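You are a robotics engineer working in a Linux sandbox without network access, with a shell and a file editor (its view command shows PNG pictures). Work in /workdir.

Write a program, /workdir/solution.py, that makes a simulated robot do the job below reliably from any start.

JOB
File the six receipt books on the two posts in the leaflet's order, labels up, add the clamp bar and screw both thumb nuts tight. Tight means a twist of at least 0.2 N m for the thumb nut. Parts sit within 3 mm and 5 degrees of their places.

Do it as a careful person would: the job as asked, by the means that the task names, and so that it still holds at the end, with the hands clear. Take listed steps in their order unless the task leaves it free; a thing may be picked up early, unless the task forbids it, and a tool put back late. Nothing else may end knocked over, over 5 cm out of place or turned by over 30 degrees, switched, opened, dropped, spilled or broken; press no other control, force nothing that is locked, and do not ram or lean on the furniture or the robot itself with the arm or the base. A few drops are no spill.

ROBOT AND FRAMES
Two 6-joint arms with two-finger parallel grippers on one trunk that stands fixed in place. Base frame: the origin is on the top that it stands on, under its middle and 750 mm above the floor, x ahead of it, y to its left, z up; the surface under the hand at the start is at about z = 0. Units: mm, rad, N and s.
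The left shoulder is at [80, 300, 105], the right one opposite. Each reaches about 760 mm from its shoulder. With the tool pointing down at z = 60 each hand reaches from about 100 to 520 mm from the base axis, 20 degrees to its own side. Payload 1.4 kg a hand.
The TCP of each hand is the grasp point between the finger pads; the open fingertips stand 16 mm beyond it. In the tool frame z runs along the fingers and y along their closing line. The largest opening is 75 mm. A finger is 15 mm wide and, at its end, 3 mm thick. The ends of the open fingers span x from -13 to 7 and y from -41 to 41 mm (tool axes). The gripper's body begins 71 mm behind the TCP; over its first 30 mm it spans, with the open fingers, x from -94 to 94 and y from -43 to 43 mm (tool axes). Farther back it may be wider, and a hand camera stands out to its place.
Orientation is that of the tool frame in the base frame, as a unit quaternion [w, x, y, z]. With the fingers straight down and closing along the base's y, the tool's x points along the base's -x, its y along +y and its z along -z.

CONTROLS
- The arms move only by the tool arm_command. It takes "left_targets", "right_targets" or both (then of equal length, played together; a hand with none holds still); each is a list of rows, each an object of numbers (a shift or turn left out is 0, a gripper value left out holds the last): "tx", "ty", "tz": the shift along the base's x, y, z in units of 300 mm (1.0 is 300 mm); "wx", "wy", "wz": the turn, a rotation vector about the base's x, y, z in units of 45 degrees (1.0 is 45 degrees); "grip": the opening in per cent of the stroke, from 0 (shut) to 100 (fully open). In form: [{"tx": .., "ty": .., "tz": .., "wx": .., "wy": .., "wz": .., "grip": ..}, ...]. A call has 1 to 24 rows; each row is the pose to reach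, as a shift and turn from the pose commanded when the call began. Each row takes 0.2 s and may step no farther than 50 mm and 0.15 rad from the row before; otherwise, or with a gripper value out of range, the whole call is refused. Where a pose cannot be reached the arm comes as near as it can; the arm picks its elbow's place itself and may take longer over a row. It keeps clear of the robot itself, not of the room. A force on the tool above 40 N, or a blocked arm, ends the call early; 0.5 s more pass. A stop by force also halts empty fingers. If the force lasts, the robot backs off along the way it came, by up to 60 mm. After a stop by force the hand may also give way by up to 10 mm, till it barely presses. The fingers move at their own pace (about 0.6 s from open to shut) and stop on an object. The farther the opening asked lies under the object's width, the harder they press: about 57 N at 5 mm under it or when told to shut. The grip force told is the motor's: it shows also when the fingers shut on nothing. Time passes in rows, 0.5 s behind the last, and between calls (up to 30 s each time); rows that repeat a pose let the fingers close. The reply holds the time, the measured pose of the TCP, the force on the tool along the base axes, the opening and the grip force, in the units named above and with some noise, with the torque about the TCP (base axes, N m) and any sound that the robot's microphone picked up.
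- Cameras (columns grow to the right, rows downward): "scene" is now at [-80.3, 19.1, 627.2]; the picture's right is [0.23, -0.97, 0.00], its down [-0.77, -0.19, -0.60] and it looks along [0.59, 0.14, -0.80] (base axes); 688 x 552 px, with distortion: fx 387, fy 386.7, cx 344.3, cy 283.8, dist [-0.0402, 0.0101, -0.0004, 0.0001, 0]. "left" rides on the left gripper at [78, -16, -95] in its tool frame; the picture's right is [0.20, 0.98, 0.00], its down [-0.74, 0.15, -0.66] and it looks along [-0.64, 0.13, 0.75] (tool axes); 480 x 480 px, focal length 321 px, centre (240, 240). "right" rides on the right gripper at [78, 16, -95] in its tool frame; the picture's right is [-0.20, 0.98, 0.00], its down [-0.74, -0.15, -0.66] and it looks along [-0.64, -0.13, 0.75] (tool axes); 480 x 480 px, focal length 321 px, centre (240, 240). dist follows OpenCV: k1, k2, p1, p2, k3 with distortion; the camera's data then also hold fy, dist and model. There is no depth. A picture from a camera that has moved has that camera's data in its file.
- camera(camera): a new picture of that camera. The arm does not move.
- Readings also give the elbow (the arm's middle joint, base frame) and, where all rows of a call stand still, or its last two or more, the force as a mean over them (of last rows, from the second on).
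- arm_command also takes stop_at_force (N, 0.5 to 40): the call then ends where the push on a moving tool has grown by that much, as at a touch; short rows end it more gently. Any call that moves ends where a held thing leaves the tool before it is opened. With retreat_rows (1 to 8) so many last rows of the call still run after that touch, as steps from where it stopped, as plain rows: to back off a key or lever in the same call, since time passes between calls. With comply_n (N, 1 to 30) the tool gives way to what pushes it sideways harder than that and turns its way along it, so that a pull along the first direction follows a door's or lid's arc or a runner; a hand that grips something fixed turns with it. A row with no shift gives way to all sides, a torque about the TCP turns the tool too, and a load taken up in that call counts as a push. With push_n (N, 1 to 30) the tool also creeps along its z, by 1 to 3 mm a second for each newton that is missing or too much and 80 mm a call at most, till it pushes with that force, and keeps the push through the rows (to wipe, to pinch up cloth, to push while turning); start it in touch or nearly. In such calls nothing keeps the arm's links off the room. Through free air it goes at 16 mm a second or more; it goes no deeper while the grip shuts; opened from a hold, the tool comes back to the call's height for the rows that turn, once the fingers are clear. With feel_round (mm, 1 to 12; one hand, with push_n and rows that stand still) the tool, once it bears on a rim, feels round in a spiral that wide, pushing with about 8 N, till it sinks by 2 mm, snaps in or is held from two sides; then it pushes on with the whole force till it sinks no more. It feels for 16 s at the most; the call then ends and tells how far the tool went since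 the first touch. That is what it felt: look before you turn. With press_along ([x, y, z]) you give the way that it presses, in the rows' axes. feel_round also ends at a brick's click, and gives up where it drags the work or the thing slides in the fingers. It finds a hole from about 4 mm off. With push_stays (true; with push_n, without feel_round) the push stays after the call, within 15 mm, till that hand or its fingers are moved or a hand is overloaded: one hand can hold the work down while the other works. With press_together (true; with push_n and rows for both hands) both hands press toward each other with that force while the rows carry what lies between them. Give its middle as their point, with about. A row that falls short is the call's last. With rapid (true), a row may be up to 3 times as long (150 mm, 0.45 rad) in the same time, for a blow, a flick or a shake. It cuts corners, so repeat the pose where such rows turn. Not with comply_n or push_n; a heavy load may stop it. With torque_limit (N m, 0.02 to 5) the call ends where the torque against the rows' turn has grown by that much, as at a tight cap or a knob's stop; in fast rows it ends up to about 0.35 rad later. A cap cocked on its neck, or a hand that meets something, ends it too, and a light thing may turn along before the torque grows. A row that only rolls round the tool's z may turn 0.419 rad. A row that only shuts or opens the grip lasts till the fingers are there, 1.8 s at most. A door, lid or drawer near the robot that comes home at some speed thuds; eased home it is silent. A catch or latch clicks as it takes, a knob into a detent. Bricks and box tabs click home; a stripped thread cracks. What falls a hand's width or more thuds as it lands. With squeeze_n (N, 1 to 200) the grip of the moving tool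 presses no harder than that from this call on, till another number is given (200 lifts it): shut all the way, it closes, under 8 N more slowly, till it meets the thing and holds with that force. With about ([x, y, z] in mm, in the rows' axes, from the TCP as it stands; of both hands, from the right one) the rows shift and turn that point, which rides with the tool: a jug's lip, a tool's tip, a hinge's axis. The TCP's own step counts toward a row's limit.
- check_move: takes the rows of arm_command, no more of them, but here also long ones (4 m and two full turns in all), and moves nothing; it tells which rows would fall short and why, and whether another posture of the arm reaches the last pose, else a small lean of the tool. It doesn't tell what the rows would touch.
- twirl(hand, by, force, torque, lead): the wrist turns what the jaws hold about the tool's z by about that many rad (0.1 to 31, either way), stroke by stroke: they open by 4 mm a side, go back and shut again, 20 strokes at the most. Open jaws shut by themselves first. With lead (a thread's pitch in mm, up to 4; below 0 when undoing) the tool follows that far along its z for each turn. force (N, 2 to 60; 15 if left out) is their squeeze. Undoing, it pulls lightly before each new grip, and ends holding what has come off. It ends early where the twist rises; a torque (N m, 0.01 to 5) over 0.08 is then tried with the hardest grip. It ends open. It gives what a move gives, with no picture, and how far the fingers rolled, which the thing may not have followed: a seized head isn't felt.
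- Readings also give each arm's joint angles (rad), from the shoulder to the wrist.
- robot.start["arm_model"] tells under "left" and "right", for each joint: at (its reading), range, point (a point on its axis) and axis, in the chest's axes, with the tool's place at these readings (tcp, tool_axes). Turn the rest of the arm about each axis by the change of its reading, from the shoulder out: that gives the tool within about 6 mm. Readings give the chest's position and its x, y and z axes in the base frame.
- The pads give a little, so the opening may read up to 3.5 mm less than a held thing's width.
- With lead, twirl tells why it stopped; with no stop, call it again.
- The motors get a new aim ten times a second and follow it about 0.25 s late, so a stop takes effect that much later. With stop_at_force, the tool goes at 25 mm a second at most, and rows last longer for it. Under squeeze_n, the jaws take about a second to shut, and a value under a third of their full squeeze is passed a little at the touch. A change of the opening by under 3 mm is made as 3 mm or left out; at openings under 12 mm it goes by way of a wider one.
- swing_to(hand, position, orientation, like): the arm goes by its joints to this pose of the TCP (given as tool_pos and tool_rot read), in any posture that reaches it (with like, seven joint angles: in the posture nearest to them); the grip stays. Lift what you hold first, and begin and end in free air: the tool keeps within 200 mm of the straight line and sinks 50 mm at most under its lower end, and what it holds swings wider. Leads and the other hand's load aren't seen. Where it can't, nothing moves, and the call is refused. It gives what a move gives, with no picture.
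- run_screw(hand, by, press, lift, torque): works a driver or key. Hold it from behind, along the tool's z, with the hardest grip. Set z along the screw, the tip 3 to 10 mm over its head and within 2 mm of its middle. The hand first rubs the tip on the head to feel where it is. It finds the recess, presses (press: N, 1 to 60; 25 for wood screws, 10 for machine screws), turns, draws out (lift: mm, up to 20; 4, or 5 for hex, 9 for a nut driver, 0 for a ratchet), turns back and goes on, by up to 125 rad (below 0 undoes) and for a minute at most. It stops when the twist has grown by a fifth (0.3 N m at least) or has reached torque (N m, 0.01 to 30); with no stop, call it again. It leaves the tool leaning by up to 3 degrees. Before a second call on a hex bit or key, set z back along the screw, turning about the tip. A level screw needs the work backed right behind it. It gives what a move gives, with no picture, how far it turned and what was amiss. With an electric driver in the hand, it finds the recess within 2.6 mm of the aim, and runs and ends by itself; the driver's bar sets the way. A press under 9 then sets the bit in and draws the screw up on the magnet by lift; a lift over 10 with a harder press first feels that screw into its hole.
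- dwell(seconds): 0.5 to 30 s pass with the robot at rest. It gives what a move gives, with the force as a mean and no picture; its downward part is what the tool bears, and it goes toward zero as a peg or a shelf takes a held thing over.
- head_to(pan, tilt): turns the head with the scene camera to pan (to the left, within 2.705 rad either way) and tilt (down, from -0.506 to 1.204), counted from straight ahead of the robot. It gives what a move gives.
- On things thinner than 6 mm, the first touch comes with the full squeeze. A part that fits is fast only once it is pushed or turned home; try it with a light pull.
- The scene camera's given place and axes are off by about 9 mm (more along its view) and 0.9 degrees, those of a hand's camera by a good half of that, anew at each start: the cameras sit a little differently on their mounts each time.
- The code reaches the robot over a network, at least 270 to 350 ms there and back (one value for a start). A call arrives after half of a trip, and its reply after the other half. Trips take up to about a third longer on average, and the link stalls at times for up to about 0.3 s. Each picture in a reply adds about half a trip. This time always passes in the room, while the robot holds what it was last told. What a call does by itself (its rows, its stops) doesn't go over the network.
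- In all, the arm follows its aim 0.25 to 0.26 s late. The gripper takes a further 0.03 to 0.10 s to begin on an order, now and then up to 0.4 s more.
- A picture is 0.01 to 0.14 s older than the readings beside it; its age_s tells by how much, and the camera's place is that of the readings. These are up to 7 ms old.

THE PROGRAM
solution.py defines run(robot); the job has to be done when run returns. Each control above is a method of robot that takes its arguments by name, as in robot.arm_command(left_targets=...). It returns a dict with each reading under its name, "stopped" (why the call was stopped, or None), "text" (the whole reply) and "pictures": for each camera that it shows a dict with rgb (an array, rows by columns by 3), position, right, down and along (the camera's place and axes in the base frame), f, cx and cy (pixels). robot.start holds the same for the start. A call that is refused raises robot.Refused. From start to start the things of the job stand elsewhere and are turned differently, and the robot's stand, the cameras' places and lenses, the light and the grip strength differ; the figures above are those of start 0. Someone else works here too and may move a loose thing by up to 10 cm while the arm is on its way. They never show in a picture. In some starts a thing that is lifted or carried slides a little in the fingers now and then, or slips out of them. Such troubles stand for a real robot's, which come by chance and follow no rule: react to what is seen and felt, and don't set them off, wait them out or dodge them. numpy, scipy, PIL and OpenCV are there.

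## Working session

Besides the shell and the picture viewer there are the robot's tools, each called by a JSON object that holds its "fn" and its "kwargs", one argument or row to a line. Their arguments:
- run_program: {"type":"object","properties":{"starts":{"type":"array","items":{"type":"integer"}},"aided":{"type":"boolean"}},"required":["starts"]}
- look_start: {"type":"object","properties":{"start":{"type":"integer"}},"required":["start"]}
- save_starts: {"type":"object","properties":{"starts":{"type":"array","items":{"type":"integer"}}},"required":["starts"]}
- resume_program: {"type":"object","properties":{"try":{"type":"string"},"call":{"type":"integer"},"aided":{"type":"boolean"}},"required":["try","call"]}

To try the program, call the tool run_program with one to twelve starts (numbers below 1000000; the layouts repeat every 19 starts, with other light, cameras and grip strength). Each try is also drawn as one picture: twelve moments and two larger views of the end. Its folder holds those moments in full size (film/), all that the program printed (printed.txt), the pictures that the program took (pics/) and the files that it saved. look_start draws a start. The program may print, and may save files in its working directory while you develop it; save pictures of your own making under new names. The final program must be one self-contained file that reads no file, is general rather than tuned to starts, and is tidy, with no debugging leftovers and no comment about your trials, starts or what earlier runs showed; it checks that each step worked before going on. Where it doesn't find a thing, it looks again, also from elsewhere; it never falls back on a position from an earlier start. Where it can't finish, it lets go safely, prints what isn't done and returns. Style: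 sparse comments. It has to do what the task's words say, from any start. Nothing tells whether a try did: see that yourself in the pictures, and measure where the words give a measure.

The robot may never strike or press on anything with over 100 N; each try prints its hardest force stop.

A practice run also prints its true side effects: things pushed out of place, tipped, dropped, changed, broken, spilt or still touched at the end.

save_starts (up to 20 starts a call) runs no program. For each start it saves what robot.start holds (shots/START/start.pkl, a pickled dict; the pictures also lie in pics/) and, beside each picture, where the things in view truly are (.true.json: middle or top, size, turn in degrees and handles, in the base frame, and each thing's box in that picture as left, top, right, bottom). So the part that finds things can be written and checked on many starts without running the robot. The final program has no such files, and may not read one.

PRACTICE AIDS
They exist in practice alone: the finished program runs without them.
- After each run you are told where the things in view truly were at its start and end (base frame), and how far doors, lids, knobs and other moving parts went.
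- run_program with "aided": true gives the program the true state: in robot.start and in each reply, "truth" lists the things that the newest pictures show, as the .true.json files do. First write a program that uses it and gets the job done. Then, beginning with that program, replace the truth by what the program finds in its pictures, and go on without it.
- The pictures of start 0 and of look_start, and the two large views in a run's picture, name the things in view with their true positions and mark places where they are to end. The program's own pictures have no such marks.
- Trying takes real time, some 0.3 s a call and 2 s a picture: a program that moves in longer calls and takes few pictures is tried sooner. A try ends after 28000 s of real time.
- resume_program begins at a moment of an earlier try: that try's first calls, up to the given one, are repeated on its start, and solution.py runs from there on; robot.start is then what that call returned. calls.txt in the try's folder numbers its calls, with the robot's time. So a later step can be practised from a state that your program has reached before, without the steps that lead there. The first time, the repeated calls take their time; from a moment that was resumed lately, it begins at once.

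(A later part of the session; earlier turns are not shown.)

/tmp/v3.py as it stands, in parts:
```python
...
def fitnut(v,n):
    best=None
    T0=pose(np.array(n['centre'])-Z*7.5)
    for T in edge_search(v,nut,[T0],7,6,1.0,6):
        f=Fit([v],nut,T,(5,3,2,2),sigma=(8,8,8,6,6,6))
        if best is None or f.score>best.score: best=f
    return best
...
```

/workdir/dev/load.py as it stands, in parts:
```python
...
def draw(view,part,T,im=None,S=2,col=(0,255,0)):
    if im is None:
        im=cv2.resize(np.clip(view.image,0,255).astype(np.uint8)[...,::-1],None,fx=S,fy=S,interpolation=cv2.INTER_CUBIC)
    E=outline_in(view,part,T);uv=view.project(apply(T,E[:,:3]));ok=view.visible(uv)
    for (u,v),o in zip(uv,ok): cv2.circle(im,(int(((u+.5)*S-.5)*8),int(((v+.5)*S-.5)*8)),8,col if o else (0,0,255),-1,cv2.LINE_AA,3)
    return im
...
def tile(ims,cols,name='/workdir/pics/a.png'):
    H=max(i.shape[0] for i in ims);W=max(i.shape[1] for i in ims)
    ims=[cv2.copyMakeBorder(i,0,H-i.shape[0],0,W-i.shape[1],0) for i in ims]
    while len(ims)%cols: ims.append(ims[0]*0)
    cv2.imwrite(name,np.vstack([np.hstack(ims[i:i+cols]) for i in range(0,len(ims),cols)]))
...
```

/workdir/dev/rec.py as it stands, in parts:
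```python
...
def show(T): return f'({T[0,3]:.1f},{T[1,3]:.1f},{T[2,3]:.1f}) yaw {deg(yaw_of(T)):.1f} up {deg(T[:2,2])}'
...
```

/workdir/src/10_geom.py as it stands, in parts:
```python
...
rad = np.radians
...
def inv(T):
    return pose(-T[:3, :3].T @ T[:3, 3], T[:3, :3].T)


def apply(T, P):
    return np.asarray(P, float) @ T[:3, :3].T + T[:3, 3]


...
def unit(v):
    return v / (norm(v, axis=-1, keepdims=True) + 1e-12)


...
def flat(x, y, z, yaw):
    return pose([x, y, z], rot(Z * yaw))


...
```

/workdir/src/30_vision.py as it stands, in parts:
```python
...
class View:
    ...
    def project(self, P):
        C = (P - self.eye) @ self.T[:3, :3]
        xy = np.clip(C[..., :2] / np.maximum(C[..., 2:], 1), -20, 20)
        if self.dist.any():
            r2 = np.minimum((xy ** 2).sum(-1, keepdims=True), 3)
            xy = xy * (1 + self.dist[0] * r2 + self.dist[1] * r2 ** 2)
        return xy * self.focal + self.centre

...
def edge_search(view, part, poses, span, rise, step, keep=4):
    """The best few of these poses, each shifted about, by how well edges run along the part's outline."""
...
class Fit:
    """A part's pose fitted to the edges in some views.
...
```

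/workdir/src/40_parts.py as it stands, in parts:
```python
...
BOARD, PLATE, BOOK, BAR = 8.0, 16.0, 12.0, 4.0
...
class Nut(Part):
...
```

```bash
cd /workdir; cat /tmp/v6.py; echo ------; cat /tmp/v4.py; echo -----; cat /tmp/v7.py; ls -la /tmp/*.pkl; grep -n "second thumb" runs/022_start121/debug.txt | head -5
```

```text
exec(open('/workdir/dev/load.py').read())
D=[]
for r,d,tr in pickle.load(open('/tmp/stack.pkl','rb')):
    v=View.__new__(View); v.__dict__=d; D.append((r,v,tr))
bar=Bar()
def truth_pose(t,part):
    T=flat(*t['centre'],rad(t['yaw']))
    return T@pose([0,2.5,-6]) if isinstance(part,Book) else T@pose([0,0,-10])
def context(v,tr):
    B=flat(*tr['post file base']['centre'][:2],0,rad(tr['post file base']['yaw'])); base=Base(); held=None
    for p in BOOKS+[bar]:
        t=tr.get(p.name.lower().replace('book','receipt book'))
        if t is None: continue
        T=truth_pose(t,p)
        if norm((inv(B@p.seats[0])@T)[:3,3])<4: base.filed=(BOOKS+[bar])[:(BOOKS+[bar]).index(p)+1]
        elif t['centre'][2]>95 and 8<v.opening<55: held=(p,T)
    return B,base,held
def best(v,part,T,sigma,span=7):
    return max((Fit([v],part,S,(5,3,2,2),sigma=sigma) for S in edge_search(v,part,[T],span,6,1.0,4)),key=lambda f:f.score,default=None)
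if __name__=='__main__':
  class Plate:
    def __init__(s,base): s.base=base; s.colour=base.colour
    def outline(s,eye):
        E=s.base.outline(eye); return E[E[:,2]<PLATE+1]
  for r,v,tr in D:
    B,base,held=context(v,tr); v.solids={}
    if held:
        f=best(v,held[0],held[1],(8,8,8,6,6,6)); v.solids={held[0]:f.T}
    books=[p for p in base.filed if isinstance(p,Book)]
    if not books: continue
    fj=best(v,books[-1],B@books[-1].seats[0],(8,8,8,1,1,4)); fp=best(v,Plate(base),B,(8,8,8,1,1,4))
    if not fj or not fp: print(r[-3:],v.i,'none'); continue
    sd=lambda f:np.sqrt(np.linalg.inv(f.information+np.diag([1e-2]*3+[3000]*3))[2,2])
    print(r[-3:],v.i,len(books),'held' if held else 'open',f'book {fj.score:.2f} {fj.count} sd {sd(fj):.1f} plate {fp.score:.2f} {fp.count} sd {sd(fp):.1f}',(inv(fp.T@books[-1].seats[0])@fj.T)[:3,3].round(1))
------
exec(open('/tmp/v3.py').read().split("if __name__")[0])
class Tips:
    def __init__(s,base): s.base=base; s.colour=base.colour
    def outline(s,eye):
        E=s.base.outline(eye); return E[E[:,2]>PLATE+1]
def lat(e,ray):
    h=unit(ray[:2]); return np.array([e[:2]@h, e[0]*-h[1]+e[1]*h[0], e[2]])
import sys
Nut.RADIUS=float(sys.argv[1])
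R=[];ims=[]
for r,v,n,tr in D:
    if n['centre'][2]<114: continue
    v.solids={}
    f=fitnut(v,n); B=flat(*tr['post file base']['centre'][:2],0,rad(tr['post file base']['yaw']))
    x=min((-40,40),key=lambda x:norm(apply(B,[x,14,103])-n['centre'])); tip=np.array([x,14,103.])
    v.solids={nut:f.T}
    fb=max((Fit([v],base,T,(4,3,2,2),sigma=(15,15,5,1,1,3)) for T in edge_search(v,base,[B],7,6,1.0)),key=lambda f:f.score)
    v.solids={nut:f.T,bar:fb.T@bar.seats[0]}
    fj=Fit([v],june,fb.T@june.seats[0],(5,3,2,2),sigma=(2.5,2.5,2.5,.7,.7,1.5)); T2=fj.T@inv(june.seats[0])
    v.solids={nut:f.T}
    ft=Fit([v],Tips(base),T2,(3,2,2),sigma=(.8,.8,.5,.1,.1,.6))
    ray=unit(f.T[:3,3]-v.eye); en=apply(f.T,Z*7.5)-n['centre']
    es=[lat(en-(apply(T,tip)-apply(B,tip)),ray) for T in (fb.T,T2,ft.T)]
    R.append((r,es)); print(r[-3:],v.i,n['centre'][2],f'{fj.score:.2f} {ft.score:.2f} {ft.count}',*[e.round(1) for e in es])
    if len(R)%6==1:
        im=draw(v,Tips(base),ft.T,S=4); im=draw(v,june,fj.T,im,S=4,col=(255,0,0)); im=draw(v,nut,f.T,im,S=4,col=(255,0,255))
        u,w=(np.clip(v.project(apply(B,tip)+Z*8),70,410)*4).astype(int); ims.append(im[w-280:w+280,u-280:u+280])
for r in ('121','131','t28'):
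    A=np.array([e for k,e in R if k.endswith(r)]); print(r,'mean',A.mean(0).round(1).tolist(),'sd',A.std(0).round(1).tolist())
tile(ims[:6],3)
-----
exec(open('/tmp/v6.py').read().split("if __name__")[0])
class Plate:
    def __init__(s,base): s.base=base; s.colour=base.colour
    def outline(s,eye):
        E=s.base.outline(eye); return E[E[:,2]<PLATE+1]
S=[]
sd=lambda f:np.sqrt(np.linalg.inv(f.information+np.diag([1e-2]*3+[3000]*3))[2,2])
for r,v,tr in D:
    B,base,held=context(v,tr); v.solids={}
    books=[p for p in base.filed if isinstance(p,Book)]
    if held or not books: continue
    v.solids={base:B}
    fj=best(v,books[-1],B@books[-1].seats[0],(8,8,8,1,1,4)); v.solids={}; fp=best(v,Plate(base),B,(8,8,8,1,1,4))
    if fj and fp and sd(fj)<0.6 and sd(fp)<0.6 and fp.score>0.8: S.append((v,base,books[-1],fj.T,fp.T))
print(len(S))
for dims in ((94.8,44.7,2),(94.8,44.2,2),(94.2,44.7,2),(94.8,44.7,0),(94.8,44.7,4),(94.2,44.2,2),(93.8,44.2,2)):
    E=[]
    for v,base,book,Tj,Tp in S:
        base.frame[0]=[[-dims[0],-dims[1],dims[2]],[dims[0],dims[1],PLATE]]
        f=Fit([v],Plate(base),Tp,(3,2,2,2),sigma=(8,8,8,1,1,4))
        o=inv(f.T@book.seats[0])@Tj; toward=np.sign(apply(inv(f.T),v.eye)[0])
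        E.append(np.r_[o[0,3]*toward,o[1:3,3],deg(o[0,2])*toward,f.score])
    print(dims,np.mean(E,0),np.std(E,0))
-rw-r--r-- 1 agent agent  97696195 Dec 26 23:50 /tmp/barviews.pkl
-rw-r--r-- 1 agent agent   6676864 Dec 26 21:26 /tmp/cal.pkl
-rw-r--r-- 1 agent agent     37743 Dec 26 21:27 /tmp/cal2.pkl
-rw-r--r-- 1 agent agent      1047 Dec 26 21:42 /tmp/cal5.pkl
-rw-r--r-- 1 agent agent 767542594 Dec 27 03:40 /tmp/heldnut.pkl
-rw-r--r-- 1 agent agent  42628549 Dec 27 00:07 /tmp/nutviews17.pkl
-rw-r--r-- 1 agent agent 596973294 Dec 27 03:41 /tmp/stack.pkl
14:  42   83.8 place second thumb nut (509.2,-331.1,4.3) yaw -43.3 up [-12.52 -13.26] False
250: 438 1106.5    examine second thumb nut [ 506.98 -333.5    14.  ] 
255: 438 1106.5 second thumb nut (504.5,-330.6,8.2) yaw -0.4 up [2.09 0.12] right 1.7 [-5.47  0.   22.54] [ 0.34  0.   -0.94] direct
256: 440 1110.5    refit second thumb nut 0.88 68 [ 0.8 -1.2 -0.2 -0.2 -0.4  0. ]
257: 442 1112.3    refit second thumb nut 0.86 68 [-0.1 -0.1 -0.1  0.2 -0.2 -0. ]
```

```bash
cd /workdir; cat /tmp/v3.py | head -30; time python3 /tmp/v4.py 13.05
```

```text
exec(open('/workdir/dev/load.py').read()); exec(open('/workdir/dev/geofit.py').read())
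D=[]
for r,d,n,tr in pickle.load(open('/tmp/heldnut.pkl','rb')):
    v=View.__new__(View); v.__dict__=d; D.append((r,v,n,tr))
nut=Nut('a',40); base=Base(); bar=Bar(); base.filed=BOOKS+[bar]; june=BOOKS[5]
def fitnut(v,n):
    best=None
    T0=pose(np.array(n['centre'])-Z*7.5)
    for T in edge_search(v,nut,[T0],7,6,1.0,6):
        f=Fit([v],nut,T,(5,3,2,2),sigma=(8,8,8,6,6,6))
        if best is None or f.score>best.score: best=f
    return best
if __name__=='__main__':
  for r,v,n,tr in D[:40]:
    f=fitnut(v,n); B=flat(*tr['post file base']['centre'][:2],0,rad(tr['post file base']['yaw']))
    v.solids={nut:f.T,bar:B@bar.seats[0]}
    fj=max((Fit([v],june,T,(5,3,2,2),sigma=(8,8,8,2,2,4)) for T in edge_search(v,june,[B@june.seats[0]],7,6,1.0,6)),key=lambda f:f.score)
    v.solids={nut:f.T}
    fb=max((Fit([v],base,T,(4,3,2,2),sigma=(15,15,5,1,1,3)) for T in edge_search(v,base,[B],7,6,1.0)),key=lambda f:f.score)
    mid=apply(f.T,Z*7.5); ray=unit(mid-v.eye)
    e=mid-n['centre']; P=apply(B,[40,14,88])
    ej=apply(fj.T@inv(june.seats[0]),[40,14,88])-P; eb=apply(fb.T,[40,14,88])-P
    print(r[-3:],v.i,f'nut {f.score:.2f} tilt {deg(tilt_of(f.T)):.1f}/{n["tilt"]}',e.round(1),f'| june {fj.score:.2f} {fj.count}',ej.round(1),f'| base {fb.score:.2f} {fb.count}',eb.round(1),'ray',ray,f'along: nut-june {(e-ej)@ray:.1f} nut-base {(e-eb)@ray:.1f}')
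121 312 123.0 0.99 0.77 22 [-1.1  0.4  0.1] [-3.1 -0.2  0.8] [-2.4  0.2  0. ]
121 451 116.0 0.80 0.38 20 [-3.6 -0.4  1.4] [-0.9  0.5  0.1] [-1.6 -0.  -0.2]
121 464 120.0 0.87 0.60 22 [-3.9  0.4  2.2] [-1.4  0.4  0.5] [-1.3  0.4  0.9]
121 498 116.0 0.81 0.45 22 [-3.5  0.3  1. ] [-1.   1.   0.2] [-0.6  0.9  0.5]
121 511 119.0 0.85 0.49 22 [-3.9  0.6  0.8] [-1.7  0.1  0.8] [-1.6  0.3  0.9]
121 524 117.0 0.86 0.48 22 [-3.3 -0.1  1.3] [-1.8 -0.3  0.7] [-1.7 -0.2  0.9]
121 559 117.0 0.80 0.37 22 [-3.3 -0.5  1.1] [-1.2  0.6  0. ] [-0.8  0.5  0.2]
131 387 120.0 1.00 0.85 16 [-2.4  0.3  3.2] [-1.1  0.2  0. ] [-1.1  0.4  0.1]
131 421 118.0 1.00 0.92 11 [ 2.3  0.7 -3.6] [ 0.5  0.4 -1.5] [ 0.3  0.3 -1.5]
131 533 121.0 0.91 0.68 22 [-1.1  0.1  0.2] [-1.2  0.1 -0.2] [-0.9  0.2 -0.2]
131 546 118.0 0.90 0.33 20 [-2.3  1.4  2. ] [-1.8  1.2  0.2] [-1.4  1.4  0.4]
131 559 117.0 0.94 0.47 20 [-4.   0.7  1.9] [-2.4  1.   0.7] [-2.5  0.8  0.7]
131 595 121.0 0.92 0.77 19 [-1.6  0.  -0.1] [-1.7  0.  -0.8] [-1.4  0.2 -0.7]
131 608 118.0 0.92 0.42 21 [-1.1  0.2  1.4] [-0.8  0.1 -0.6] [-0.7  0.2 -0.5]
131 621 119.0 0.91 0.37 20 [-2.3 -0.1  1.5] [-1.9 -0.3 -0.4] [-1.8 -0.1 -0.3]
131 656 120.0 0.93 0.70 22 [-0.4 -0.3 -0.5] [-0.6 -0.5 -0.8] [-0.3 -0.2 -0.8]
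131 668 118.0 0.93 0.32 19 [-3.3 -0.1  2. ] [-2.2 -0.5  0.7] [-2.1 -0.1  0.7]
131 680 119.0 0.92 0.41 17 [-4.3 -0.   1.3] [-2.4 -0.   0.2] [-2.5  0.3  0.2]
131 716 118.0 0.91 0.70 21 [-0.7 -0.7  0. ] [-1.  -0.6 -0.2] [-0.7 -0.6 -0.3]
131 727 117.0 0.91 0.27 20 [-2.7  0.2  2.1] [-2.  -0.   0.3] [-1.8  0.2  0.5]
131 739 118.0 0.95 0.45 20 [-2.9  0.1  2.5] [-2.4 -0.3  0.6] [-2.5 -0.4  0.6]
131 775 117.0 0.92 0.74 20 [-0.   0.2  0.1] [-0.6  0.4 -0.1] [-0.4  0.5 -0.2]
131 787 117.0 0.92 0.39 20 [-3.   0.7  2.1] [-2.3  0.5  0.6] [-2.2  0.8  0.7]
131 800 119.0 0.95 0.43 19 [-3.7 -0.3  1.5] [-2.1 -0.1  0.3] [-2.  -0.1  0.3]
131 835 118.0 0.93 0.58 22 [-0.2 -0.3 -0.7] [-0.7 -0.1 -1. ] [-0.3 -0.  -1. ]
131 847 117.0 0.94 0.45 20 [-3.1  0.7  2.6] [-2.4  0.3  0.9] [-2.5  0.5  0.8]
131 859 118.0 0.97 0.46 13 [-3.7  0.9  2.8] [-3.2  0.5  1.2] [-3.2  0.9  1.2]
131 893 118.0 0.94 0.83 18 [-0.7  0.7  0.1] [-1.   0.7 -0.1] [-0.8  0.7 -0.2]
131 904 118.0 0.94 0.41 20 [-4.2  0.4  2. ] [-2.6  0.6  0.7] [-2.7  0.6  0.6]
131 917 118.0 0.95 0.44 19 [-3.7  0.9  2.3] [-2.7  0.4  0.9] [-2.5  1.   1.1]
t28 105 116.0 1.00 0.80 22 [ 0.2  0.3 -1.1] [ 0.5  0.9 -1.7] [ 0.4  0.2 -1.8]
121 mean [[-3.2, 0.1, 1.1], [-1.6, 0.3, 0.5], [-1.4, 0.3, 0.5]] sd [[0.9, 0.4, 0.6], [0.7, 0.4, 0.3], [0.6, 0.4, 0.4]]
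131 mean [[-2.1, 0.3, 1.2], [-1.7, 0.2, 0.1], [-1.6, 0.3, 0.1]] sd [[1.6, 0.5, 1.5], [0.9, 0.5, 0.7], [0.9, 0.5, 0.7]]
t28 mean [[0.2, 0.3, -1.1], [0.5, 0.9, -1.7], [0.4, 0.2, -1.8]] sd [[0.0, 0.0, 0.0], [0.0, 0.0, 0.0], [0.0, 0.0, 0.0]]
real	0m6.145s
user	0m4.888s
sys	0m1.497s
```

```bash
cd /workdir; cat > /tmp/v8.py <<'E'
exec(open('/tmp/v3.py').read().split("if __name__")[0])
class Tips:
    def __init__(s,base): s.base=base; s.colour=base.colour
    def outline(s,eye):
        E=s.base.outline(eye); return E[E[:,2]>PLATE+1]
def lat(e,ray):
    h=unit(ray[:2]); return np.array([e[:2]@h, e[0]*-h[1]+e[1]*h[0], e[2]])
Nut.RADIUS=13.05
R=[]
for r,v,n,tr in D:
    if n['centre'][2]<114: continue
    v.solids={}
    f=fitnut(v,n); B=flat(*tr['post file base']['centre'][:2],0,rad(tr['post file base']['yaw']))
    x=min((-40,40),key=lambda x:norm(apply(B,[x,14,103])-n['centre'])); tip=np.array([x,14,103.])
    ray=unit(f.T[:3,3]-v.eye); en=apply(f.T,Z*7.5)-n['centre']; es=[]
    for sig in ((15,15,5,.7,.7,3),(15,15,3,1.5,1.5,3)):
        v.solids={nut:f.T,bar:B@bar.seats[0]}
        S=B@june.seats[0]
        fj=max((Fit([v],june,T,(4,3,2,2),prior=S,sigma=sig) for T in edge_search(v,june,[S],7,6,1.0)),key=lambda f:f.score)
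        T2=fj.T@inv(june.seats[0]); v.solids={nut:f.T}
        ft=Fit([v],Tips(base),T2,(3,2,2),sigma=(.8,.8,.5,.1,.1,.6))
        es+=[lat(en-(apply(T,tip)-apply(B,tip)),ray) for T in (T2,ft.T)]
    R.append((r,es)); print(r[-3:],v.i,n['centre'][2],f'{fj.score:.2f} {fj.count} {ft.score:.2f} {ft.count}',*[e.round(1) for e in es],lat(en,ray).round(1),ray[2].round(2))
for r in ('121','131','t28'):
    A=np.array([e for k,e in R if k.endswith(r)]); print(r,'mean',A.mean(0).round(1).tolist(),'sd',A.std(0).round(1).tolist())
E
python3 /tmp/v8.py; grep -h -c FELT runs/022*/debug.txt; grep -h " at \[" runs/022_start1{21,31,25}/debug.txt | awk '{print $1,$4,$5,$6,$7,$8}' | head -90 | paste - - - 
```

```text
121 312 123.0 0.98 140 0.77 22 [-3.  -0.3  0.7] [-2.4  0.2 -0. ] [-3.  -0.3  0.8] [-2.4  0.2  0. ] [-0.6  0.6  1.2] -0.35
121 451 116.0 0.79 126 0.38 20 [-1.1  0.3  0.6] [-0.7  0.5  0.7] [-0.9  0.5  0.1] [-1.6 -0.  -0.2] [-1.2  0.1  2.1] -0.57
121 464 120.0 0.86 116 0.65 22 [-1.4  0.4  0.5] [-1.2  0.4  0.8] [-1.3  0.4  0.5] [-1.2  0.4  0.9] [-1.1 -0.4  1.3] -0.46
121 498 116.0 0.80 130 0.45 22 [-1.1  0.8  0.5] [-0.8  0.9  0.7] [-1.   1.   0.3] [-0.6  0.9  0.5] [-1.2  0.1  1.7] -0.57
121 511 119.0 0.84 131 0.49 22 [-2.   0.   1.2] [-2.   0.3  1.2] [-1.9  0.1  1. ] [-1.8  0.3  1.1] [-0.9  0.6  1.6] -0.54
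121 524 117.0 0.86 106 0.48 22 [-1.8 -0.3  0.7] [-1.7 -0.2  0.9] [-1.7 -0.3  0.6] [-1.6 -0.3  0.8] [-0.9 -0.4  1. ] -0.51
121 559 117.0 0.80 133 0.41 22 [-1.2  0.6  0. ] [-0.9  0.5  0.2] [-1.1  0.8 -0.2] [-0.6  0.6  0. ] [-0.6  0.6  1.5] -0.58
131 387 120.0 1.00 124 0.77 16 [-1.1  0.3  0.1] [-1.   0.5  0.2] [-0.7 -0.1 -0.6] [-0.6  0.4 -0.6] [-1.4  0.7  1.5] -0.59
131 421 118.0 1.00 92 0.69 13 [-4.2 -1.9  3.7] [-4.4 -0.9  3.7] [-3.6 -1.9  3.1] [-3.8 -0.8  3.1] [-0.1  0.9  0.2] -0.68
131 533 121.0 0.92 125 0.68 21 [-1.2  0.1 -0.1] [-1.   0.2 -0.2] [-1.2  0.  -0.3] [-0.9  0.2 -0.3] [-1.8  0.8  1.8] -0.69
131 546 118.0 0.90 115 0.33 20 [-1.7  1.1  0.1] [-1.5  1.4  0.2] [-1.7  1.2  0. ] [-1.5  1.4  0.1] [-1.6  1.8  1.9] -0.61
131 559 117.0 0.91 117 0.47 20 [-2.4  1.1  0.8] [-2.5  0.8  0.8] [-2.4  1.1  0.8] [-2.5  0.8  0.7] [-1.6  1.9  2.5] -0.58
131 595 121.0 0.92 107 0.69 22 [-1.5  0.2 -1.2] [-1.1  0.3 -1.1] [-1.3 -0.  -1.7] [-0.7  0.2 -1.2] [-1.   1.9  1.1] -0.69
131 608 118.0 0.90 117 0.42 21 [-0.7  0.1 -0.7] [-0.6  0.2 -0.7] [-0.6  0.1 -0.8] [-0.5  0.2 -0.8] [-0.7  1.8  1.2] -0.63
131 621 119.0 0.89 120 0.37 20 [-1.9 -0.3 -0.5] [-1.7 -0.1 -0.4] [-1.8 -0.3 -0.6] [-1.6 -0.1 -0.4] [-1.4  1.7  1.4] -0.61
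131 656 120.0 0.90 110 0.70 22 [-0.2 -0.4 -1.5] [ 0.2 -0.1 -1.4] [-0.3 -0.6 -1.4] [ 0.1 -0.2 -1.1] [-1.1  1.5  1.1] -0.68
131 668 118.0 0.94 108 0.38 19 [-2.1 -0.5  0.5] [-2.1 -0.2  0.5] [-2.  -0.5  0.4] [-2.  -0.2  0.4] [-2.3  1.2  2. ] -0.56
131 680 119.0 0.93 113 0.41 17 [-2.4 -0.   0.2] [-2.4  0.3  0.2] [-2.3 -0.   0.1] [-2.4  0.3  0.1] [-2.8  1.6  2. ] -0.5
131 716 118.0 0.92 124 0.69 21 [-0.9 -0.6 -0.2] [-0.8 -0.5 -0.3] [-0.9 -0.6 -0.2] [-0.7 -0.5 -0.3] [-1.7  0.9  1.6] -0.69
131 727 117.0 0.90 117 0.27 20 [-1.9 -0.   0.2] [-1.7  0.2  0.4] [-1.9 -0.   0.2] [-1.6  0.2  0.3] [-1.8  1.6  2. ] -0.6
131 739 118.0 0.95 115 0.50 20 [-2.4 -0.3  0.5] [-2.3 -0.3  0.5] [-2.3 -0.3  0.4] [-2.2 -0.4  0.4] [-2.7  0.9  2.3] -0.58
131 775 117.0 0.92 123 0.67 20 [-0.5  0.5 -0.2] [-0.4  0.5 -0.3] [-0.5  0.4 -0.2] [-0.4  0.5 -0.3] [-0.9  2.   1.7] -0.69
131 787 117.0 0.91 117 0.52 20 [-2.3  0.5  0.5] [-2.4  0.2  0.4] [-2.2  0.5  0.4] [-2.6  0.3  0.2] [-1.9  1.8  1.9] -0.59
131 800 119.0 0.95 113 0.43 19 [-2.1 -0.1  0.3] [-2.  -0.1  0.3] [-2.  -0.1  0.2] [-1.9 -0.1  0.3] [-2.4  0.8  2.1] -0.54
131 835 118.0 0.94 124 0.60 21 [-0.7  0.1 -1. ] [-0.4 -0.  -1. ] [-0.7 -0.  -1. ] [-0.3 -0.  -1.1] [-1.3  0.9  0.9] -0.7
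131 847 117.0 0.94 117 0.45 20 [-2.3  0.3  0.7] [-2.4  0.5  0.7] [-2.3  0.3  0.7] [-2.3  0.5  0.7] [-2.1  1.6  2.5] -0.57
131 859 118.0 0.98 113 0.42 11 [-3.   0.5  1.1] [-2.4  1.3  1.6] [-2.9  0.6  1.1] [-2.8  0.9  1.2] [-2.9  1.3  2.7] -0.45
131 893 118.0 0.93 125 0.84 18 [-1.   0.7 -0.2] [-0.7  0.8 -0.2] [-1.   0.7 -0.2] [-0.7  0.7 -0.3] [-1.1  1.6  1.4] -0.69
131 904 118.0 0.91 121 0.47 20 [-2.6  0.6  0.7] [-2.5  0.8  0.7] [-2.6  0.6  0.6] [-2.5  0.8  0.7] [-3.   1.2  2.5] -0.59
131 917 118.0 0.95 113 0.27 19 [-2.6  0.4  0.8] [-2.4  1.   1. ] [-2.6  0.4  0.8] [-2.4  0.9  0.9] [-2.7  0.8  2.4] -0.53
t28 105 116.0 1.00 140 0.80 22 [ 0.5  0.9 -1.6] [ 0.4  0.2 -1.7] [ 0.5  0.9 -1.8] [ 0.5  0.2 -1.9] [ 1.  -1.7  0.3] -0.83
121 mean [[-1.7, 0.2, 0.6], [-1.4, 0.4, 0.6], [-1.6, 0.3, 0.5], [-1.4, 0.3, 0.4]] sd [[0.6, 0.4, 0.3], [0.6, 0.3, 0.4], [0.7, 0.5, 0.4], [0.6, 0.4, 0.4]]
131 mean [[-1.8, 0.1, 0.2], [-1.7, 0.3, 0.2], [-1.7, 0.1, 0.1], [-1.6, 0.3, 0.1]] sd [[0.9, 0.6, 1.0], [1.0, 0.5, 1.0], [0.9, 0.6, 0.9], [1.0, 0.5, 0.9]]
t28 mean [[0.5, 0.9, -1.6], [0.4, 0.2, -1.7], [0.5, 0.9, -1.8], [0.5, 0.2, -1.9]] sd [[0.0, 0.0, 0.0], [0.0, 0.0, 0.0], [0.0, 0.0, 0.0], [0.0, 0.0, 0.0]]
0
9
0
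22
58 [ -0.3 -0.1 107.1 0.1	59 [ 0.1 0.5 99.4 -0.1	59 [ 0.1 0.5 99.4 -0.1
60 [ 0.5 0.2 99.3 0.	83 [ 0.7 0.5 106.4 -0.1	84 [ 0.4 -0.9 93.2 -0.3
84 [ 0.4 -0.9 93.2 -0.3	85 [ 1.3 -0.8 90.2 -0.2	105 [ 0.3 0.3 106.1 0.1
106 [ -2.1 -0.1 103.2 0.5	108 [ 0.3 -0.6 96.7 -0.3	109 [ 1.7 0. 97.1 -0.7
131 [ -1.4 -1.3 107.7 -2.1	132 [ 0.9 0.8 96.1 -0.	132 [ 0.9 0.8 96.1 -0.
133 [ 1.3 0.5 96.1 -0.7	156 [ -0.1 0. 106.1 0.1	157 [ 0.2 0.8 102.8 0.4
159 [ 1.2 0.6 93. -0.3	160 [ 1.3 -0.4 92.4 -0.6	183 [ -0.1 0.3 107.3 0.2
184 [ -0.5 -0.3 106.8 -0.6	186 [ -0.9 -0.5 106.2 -0.3	188 [ 1. -2.5 105.4 -2.
196 [ -0.5 0.5 107.9 0.3	197 [ -0.2 0.3 107.2 -0.3	199 [ -0.8 0.7 106.9 -0.1
201 [ 0.2 -2.2 105.5 -1.5	208 [ 0.2 0.3 106.9 -0.	209 [-0.2 -0.5 98.9 -0. 0.
209 [-0.2 -0.5 98.9 -0. 0.	210 [-0.2 -0.9 98.6 0.1 -0.	276 [ -0.3 0.3 108.7 -0.1
277 [ -1.1 -0.3 100.2 -0.3	279 [ -0.5 -2.4 100.7 -0.3	281 [-2. -3.4 98.8 -0.7 0.5
316 [ 0.2 0.1 105.7 0.	317 [ 0.5 0.6 97.4 0.2	317 [ 0.5 0.6 97.4 0.2
318 [ 0.2 1.2 96.8 0.6	455 [ -0.3 0.3 107.7 -0.	456 [ -1.2 -1. 104.8 -0.7
458 [ -1.1 -0.9 104.7 -0.6	460 [ -4.4 0.1 102. 1.	468 [ 0.2 -0.2 106.3 -0.1
469 [ -1.7 -0.5 104.9 -0.3	471 [ -0.9 -1.5 104.9 -0.8	502 [ -0.7 -0.3 109.2 0.
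503 [ -2.3 -1.2 105. -0.7	505 [ -2.8 -0.5 104.8 -1.	507 [ -5.5 -1.7 103.4 -2.
515 [ 0.2 0.2 107.3 0.	516 [ -0.3 -0.5 103.7 -0.6	518 [ -0.9 -0.5 103.3 -0.4
520 [ -3.4 -0.4 101.9 -2.	528 [ -0.2 0.2 106.9 -0.	529 [ -1.9 -1.1 104. -0.6
531 [ -0.3 -0.6 103.7 -0.6	533 [ -3.8 -0. 102.1 -2.3	561 [ 0.3 -0.1 106.7 -0.
562 [ -0.9 -1.4 105. -0.8	564 [ -0.6 -1.2 104.6 -0.2	566 [-5.2 -1.3 98.3 0.5 2.
134 [ -1.8 0.1 108.2 0.1	135 [ -1. -0.1 102.9 0.2	137 [ 1.1 0.5 94.5 -0.4
138 [ 0.9 0.4 94.4 -0.3	158 [ -0.1 -0.4 107.5 0.	159 [ 0.3 -0.6 98.2 -0.2
159 [ 0.3 -0.6 98.2 -0.2	160 [-0.1 -0.3 98.7 -0. -0.1	181 [ -0.3 -0.7 107.8 0.1
182 [-0.2 -0.2 98.3 -0.1 -0.1	182 [-0.2 -0.2 98.3 -0.1 -0.1	183 [-0.8 -0. 98.9 -0.3 -0.1
242 [ 0.3 0.2 106.8 -0.2	243 [ 0.7 -0.6 98.2 -0.3	243 [ 0.7 -0.6 98.2 -0.3
244 [ 0.4 -0.4 98.6 -0.1	265 [ -1.3 -1.3 106.4 -0.3	266 [ 0.6 0.8 99. 0.1
266 [ 0.6 0.8 99. 0.1	267 [ 0.4 0.9 99.4 0.3	332 [ 0.4 -0.1 106.5 -0.2
333 [-0.5 0.2 99.1 -0. 0.1	333 [-0.5 0.2 99.1 -0. 0.1	334 [-0.8 0.5 99.5 0.2 0.1
359 [ 0.1 -0.6 106.4 -0.3	360 [ 0.3 0.4 96.5 -0.3	360 [ 0.3 0.4 96.5 -0.3
```

```bash
cd /workdir; cat > /tmp/v9.py <<'E'
exec(open('/tmp/v3.py').read().split("if __name__")[0])
Nut.RADIUS=12.85
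ims=[]
for r,v,n,tr in D:
    if (r[-3:],v.i) in (('121',312),('121',451),('131',387),('131',680),('t28',105),('131',656)):
        v.solids={}
        f=fitnut(v,n); S=7
        im=cv2.resize(np.clip(v.image*1.3,0,255).astype(np.uint8)[...,::-1],None,fx=S,fy=S,interpolation=cv2.INTER_CUBIC)
        im=draw(v,nut,f.T,im,S=S,col=(255,0,255))
        u,w=((v.project(apply(f.T,Z*8))+.5)*S).astype(int); ims.append(im[w-300:w+300,u-300:u+300]); print(r,v.i,f.score,f.count,show(f.T),n)
tile(ims,3)
E
python3 /tmp/v9.py
```

```text
022_start121 312 0.6730068 47 (454.3,-35.7,116.8) yaw -0.0 up [0.09 0.15] {'name': 'thumb nut', 'centre': [455.0, -35.0, 123.0], 'size': [25.0, 25.0, 15.0], 'yaw': -12.0, 'tilt': 1, 'foot_top_z': [115.0, 130.0]}
022_start121 451 0.80301684 40 (411.1,-42.3,110.8) yaw -0.0 up [ 0.94 -0.01] {'name': 'thumb nut', 'centre': [412.0, -41.0, 116.0], 'size': [25.0, 25.0, 15.0], 'yaw': -25.0, 'tilt': 1, 'foot_top_z': [108.0, 123.0]}
022_start131 387 0.9064531 47 (412.0,160.8,114.3) yaw 0.0 up [0.04 0.74] {'name': 'thumb nut', 'centre': [414.0, 161.0, 120.0], 'size': [25.0, 25.0, 15.0], 'yaw': 100.0, 'tilt': 1, 'foot_top_z': [112.0, 128.0]}
022_start131 656 0.947777 37 (348.5,141.5,114.3) yaw -0.0 up [0.35 0.03] {'name': 'thumb nut', 'centre': [351.0, 141.0, 120.0], 'size': [25.0, 25.0, 15.0], 'yaw': -5.0, 'tilt': 2, 'foot_top_z': [112.0, 128.0]}
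022_start131 680 0.7676022 41 (337.4,134.2,113.8) yaw -0.0 up [0.56 0.26] {'name': 'thumb nut', 'centre': [341.0, 135.0, 119.0], 'size': [25.0, 25.0, 15.0], 'yaw': 10.0, 'tilt': 1, 'foot_top_z': [111.0, 126.0]}
018_start28 105 0.9736842 38 (301.5,121.1,109.9) yaw -0.0 up [0.13 0.88] {'name': 'thumb nut', 'centre': [300.0, 122.0, 116.0], 'size': [25.0, 25.0, 15.0], 'yaw': -115.0, 'tilt': 2, 'foot_top_z': [108.0, 124.0]}
```

View /workdir/pics/a.png

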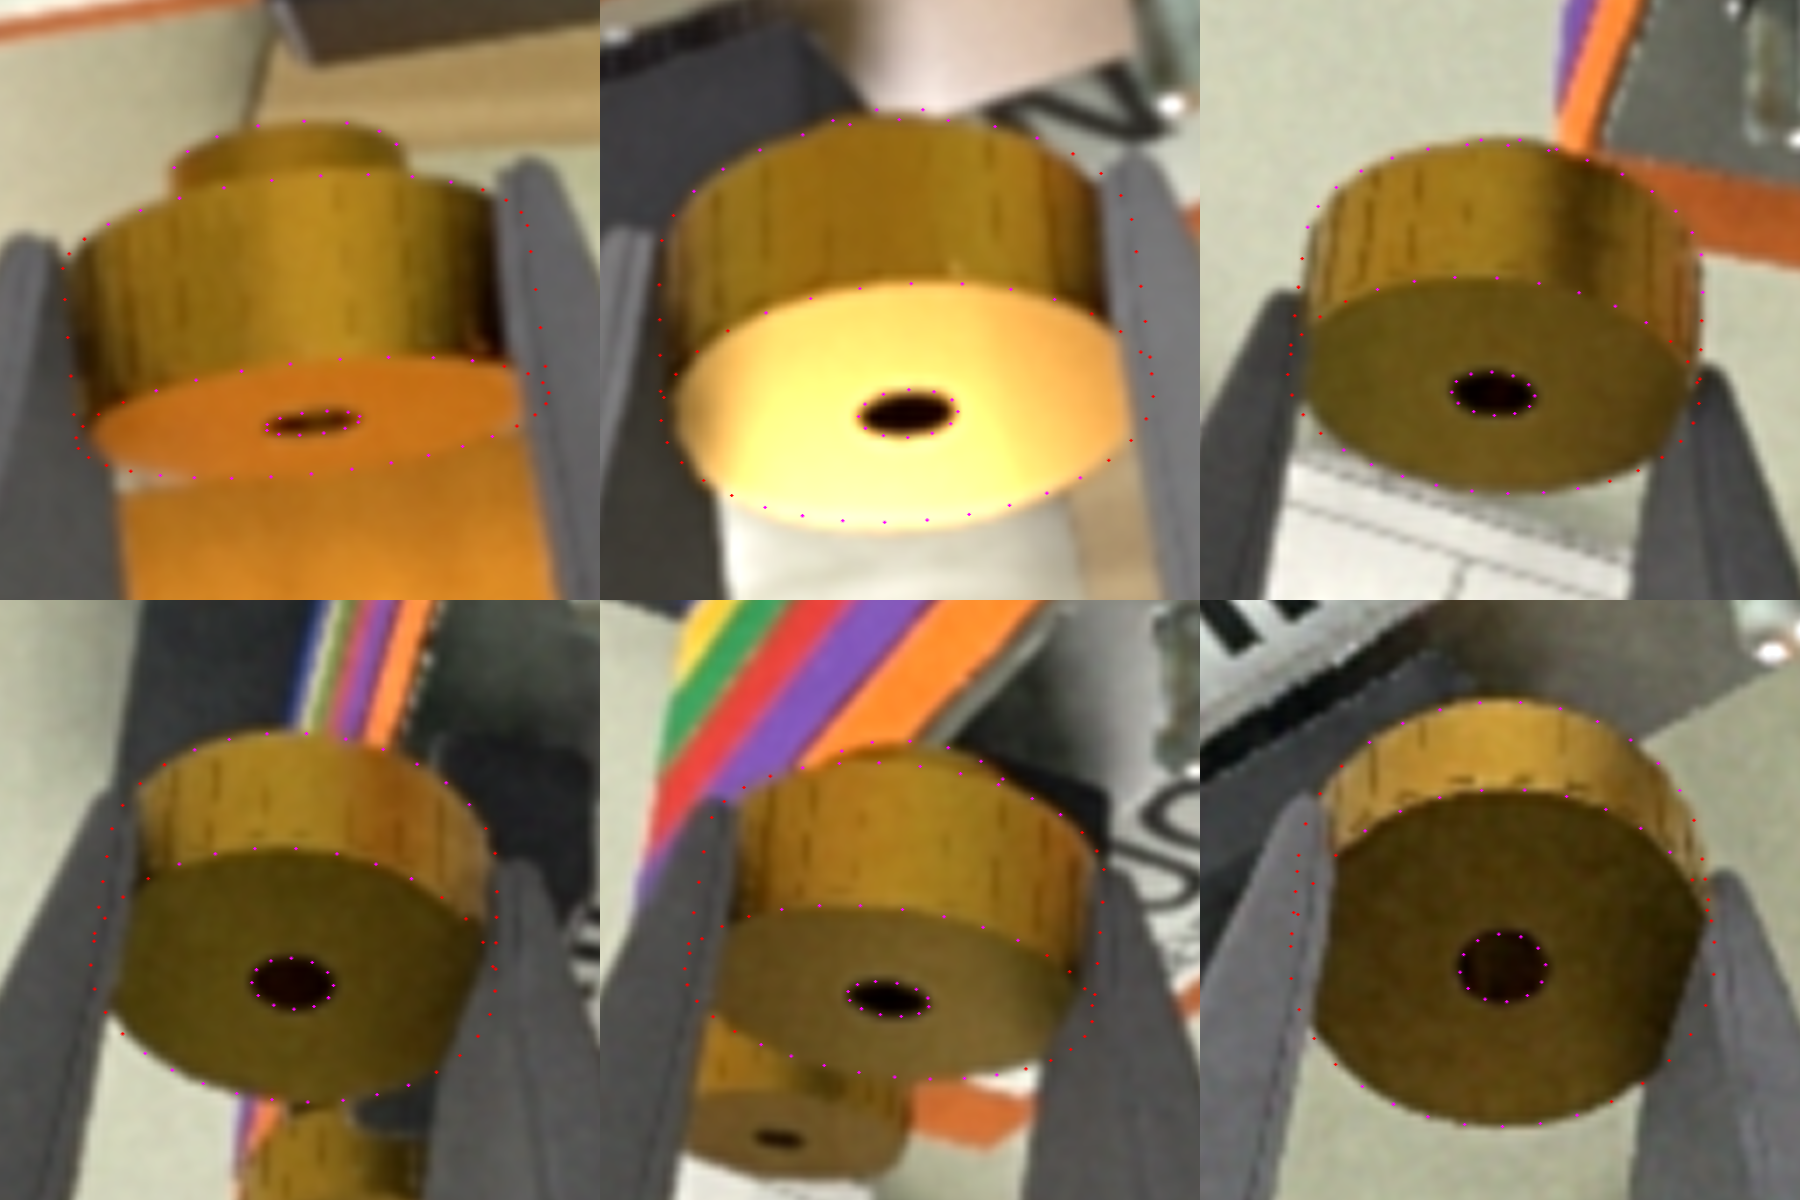

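```bash
cd /workdir; cat > /tmp/v10.py <<'E'
exec(open('/tmp/v3.py').read().split("if __name__")[0])
class Tips:
    def __init__(s,base): s.base=base; s.colour=base.colour
    def outline(s,eye):
        E=s.base.outline(eye); return E[E[:,2]>PLATE+1]
def lat(e,ray):
    h=unit(ray[:2]); return np.array([e[:2]@h, e[0]*-h[1]+e[1]*h[0], e[2]])
S=[]
for r,v,n,tr in D:
    if n['centre'][2]<108: continue
    v.solids={}
    f=fitnut(v,n); B=flat(*tr['post file base']['centre'][:2],0,rad(tr['post file base']['yaw']))
    x=min((-40,40),key=lambda x:norm(apply(B,[x,14,103])-n['centre'])); tip=np.array([x,14,103.])
    v.solids={nut:f.T,bar:B@bar.seats[0]}; Sj=B@june.seats[0]
    fj=max((Fit([v],june,T,(4,3,2,2),prior=Sj,sigma=(15,15,5,.7,.7,3)) for T in edge_search(v,june,[Sj],7,6,1.0)),key=lambda f:f.score)
    if fj.count<100 or fj.score<0.75: continue
    T2=fj.T@inv(june.seats[0]); v.solids={}
    S.append((r,v,n,f.T,apply(T2,tip)-apply(B,tip)))
print(len(S))
for R_,C,H in [(R_,C,15) for R_ in (12.5,12.7,12.85,13.05) for C in (5.5,5.0,4.6,4.2)]:
    Nut.RADIUS,Nut.COLLAR,Nut.HEIGHT=R_,C,H; A=[]
    for r,v,n,T,eb in S:
        f=Fit([v],nut,T,(3,3,2,2,2),sigma=(8,8,8,6,6,6)); ray=unit(f.T[:3,3]-v.eye)
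        A.append(np.r_[lat(apply(f.T,Z*7.5)-n['centre']-eb,ray),f.score,ray[2]])
    A=np.array(A); lo=A[:,4]>-0.56; hi=A[:,4]<-0.66
    print(R_,C,'mean',A.mean(0)[:4],'sd',A.std(0)[:3],'shallow',lo.sum(),A[lo].mean(0)[:3],'steep',hi.sum(),A[hi].mean(0)[:3],'28:',A[[s[0].endswith('28') for s in S]].mean(0)[:3])
E
python3 /tmp/v10.py
```

```text
70
12.5 5.5 mean [-3.59  0.16  1.69  0.84] sd [1.18 0.52 0.58] shallow 34 [-3.52  0.15  1.48] steep 12 [-2.88  0.26  1.95] 28: [-1.89  0.44  2.3 ]
12.5 5.0 mean [-1.78  0.16  0.64  0.85] sd [0.95 0.53 0.56] shallow 34 [-2.12  0.15  0.84] steep 12 [-1.22  0.25  0.49] 28: [-0.83  0.41  1.05]
12.5 4.6 mean [-0.37  0.16 -0.18  0.83] sd [1.49 0.52 0.91] shallow 34 [-1.13  0.16  0.37] steep 12 [-0.    0.25 -0.55] 28: [-0.09  0.41  0.21]
12.5 4.2 mean [ 1.07  0.17 -1.02  0.83] sd [2.53 0.52 1.45] shallow 34 [-0.24  0.17 -0.05] steep 12 [ 1.17  0.24 -1.57] 28: [ 0.62  0.4  -0.65]
12.7 5.5 mean [-2.95  0.15  1.24  0.84] sd [1.09 0.51 0.54] shallow 34 [-3.12  0.14  1.28] steep 12 [-1.93  0.22  0.94] 28: [-1.    0.38  1.07]
12.7 5.0 mean [-1.15  0.16  0.19  0.85] sd [1.07 0.51 0.68] shallow 34 [-1.8   0.17  0.67] steep 12 [-0.22  0.22 -0.56] 28: [ 0.08  0.37 -0.23]
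12.7 4.6 mean [ 0.34  0.17 -0.68  0.83] sd [1.96 0.52 1.16] shallow 34 [-0.68  0.17  0.13] steep 12 [ 1.    0.24 -1.61] 28: [ 0.81  0.39 -1.07]
12.7 4.2 mean [ 1.92  0.17 -1.58  0.83] sd [2.72 0.52 1.61] shallow 35 [ 0.49  0.17 -0.43] steep 12 [ 2.2   0.24 -2.66] 28: [ 1.58  0.38 -1.98]
12.85 5.5 mean [-2.53  0.15  0.94  0.84] sd [1.09 0.51 0.58] shallow 34 [-2.86  0.14  1.15] steep 12 [-1.23  0.22  0.2 ] 28: [-0.33  0.38  0.15]
12.85 5.0 mean [-0.77  0.15 -0.1   0.84] sd [1.35 0.51 0.91] shallow 34 [-1.69  0.16  0.6 ] steep 12 [ 0.5   0.22 -1.32] 28: [ 0.74  0.36 -1.13]
12.85 4.6 mean [ 0.75  0.16 -0.99  0.83] sd [2.23 0.51 1.38] shallow 34 [-0.54  0.17  0.04] steep 12 [ 1.78  0.23 -2.43] 28: [ 1.54  0.36 -2.08]
12.85 4.2 mean [ 2.36  0.16 -1.91  0.83] sd [2.92 0.51 1.81] shallow 34 [ 0.68  0.17 -0.51] steep 12 [ 2.99  0.24 -3.48] 28: [ 2.3   0.37 -2.97]
13.05 5.5 mean [-2.07  0.15  0.59  0.84] sd [1.2  0.51 0.79] shallow 34 [-2.6   0.13  1.01] steep 12 [-0.31  0.22 -0.77] 28: [ 0.54  0.39 -1.06]
13.05 5.0 mean [-0.3   0.14 -0.48  0.84] sd [1.71 0.52 1.24] shallow 34 [-1.56  0.14  0.52] steep 12 [ 1.48  0.21 -2.36] 28: [ 1.68  0.34 -2.44]
13.05 4.6 mean [ 1.27  0.16 -1.39  0.83] sd [2.56 0.51 1.71] shallow 34 [-0.42  0.17 -0.04] steep 12 [ 2.8   0.22 -3.51] 28: [ 2.49  0.35 -3.39]
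13.05 4.2 mean [ 2.9   0.16 -2.33  0.84] sd [3.4  0.51 2.15] shallow 34 [ 0.82  0.17 -0.62] steep 12 [ 4.02  0.24 -4.56] 28: [ 3.24  0.37 -4.26]
```

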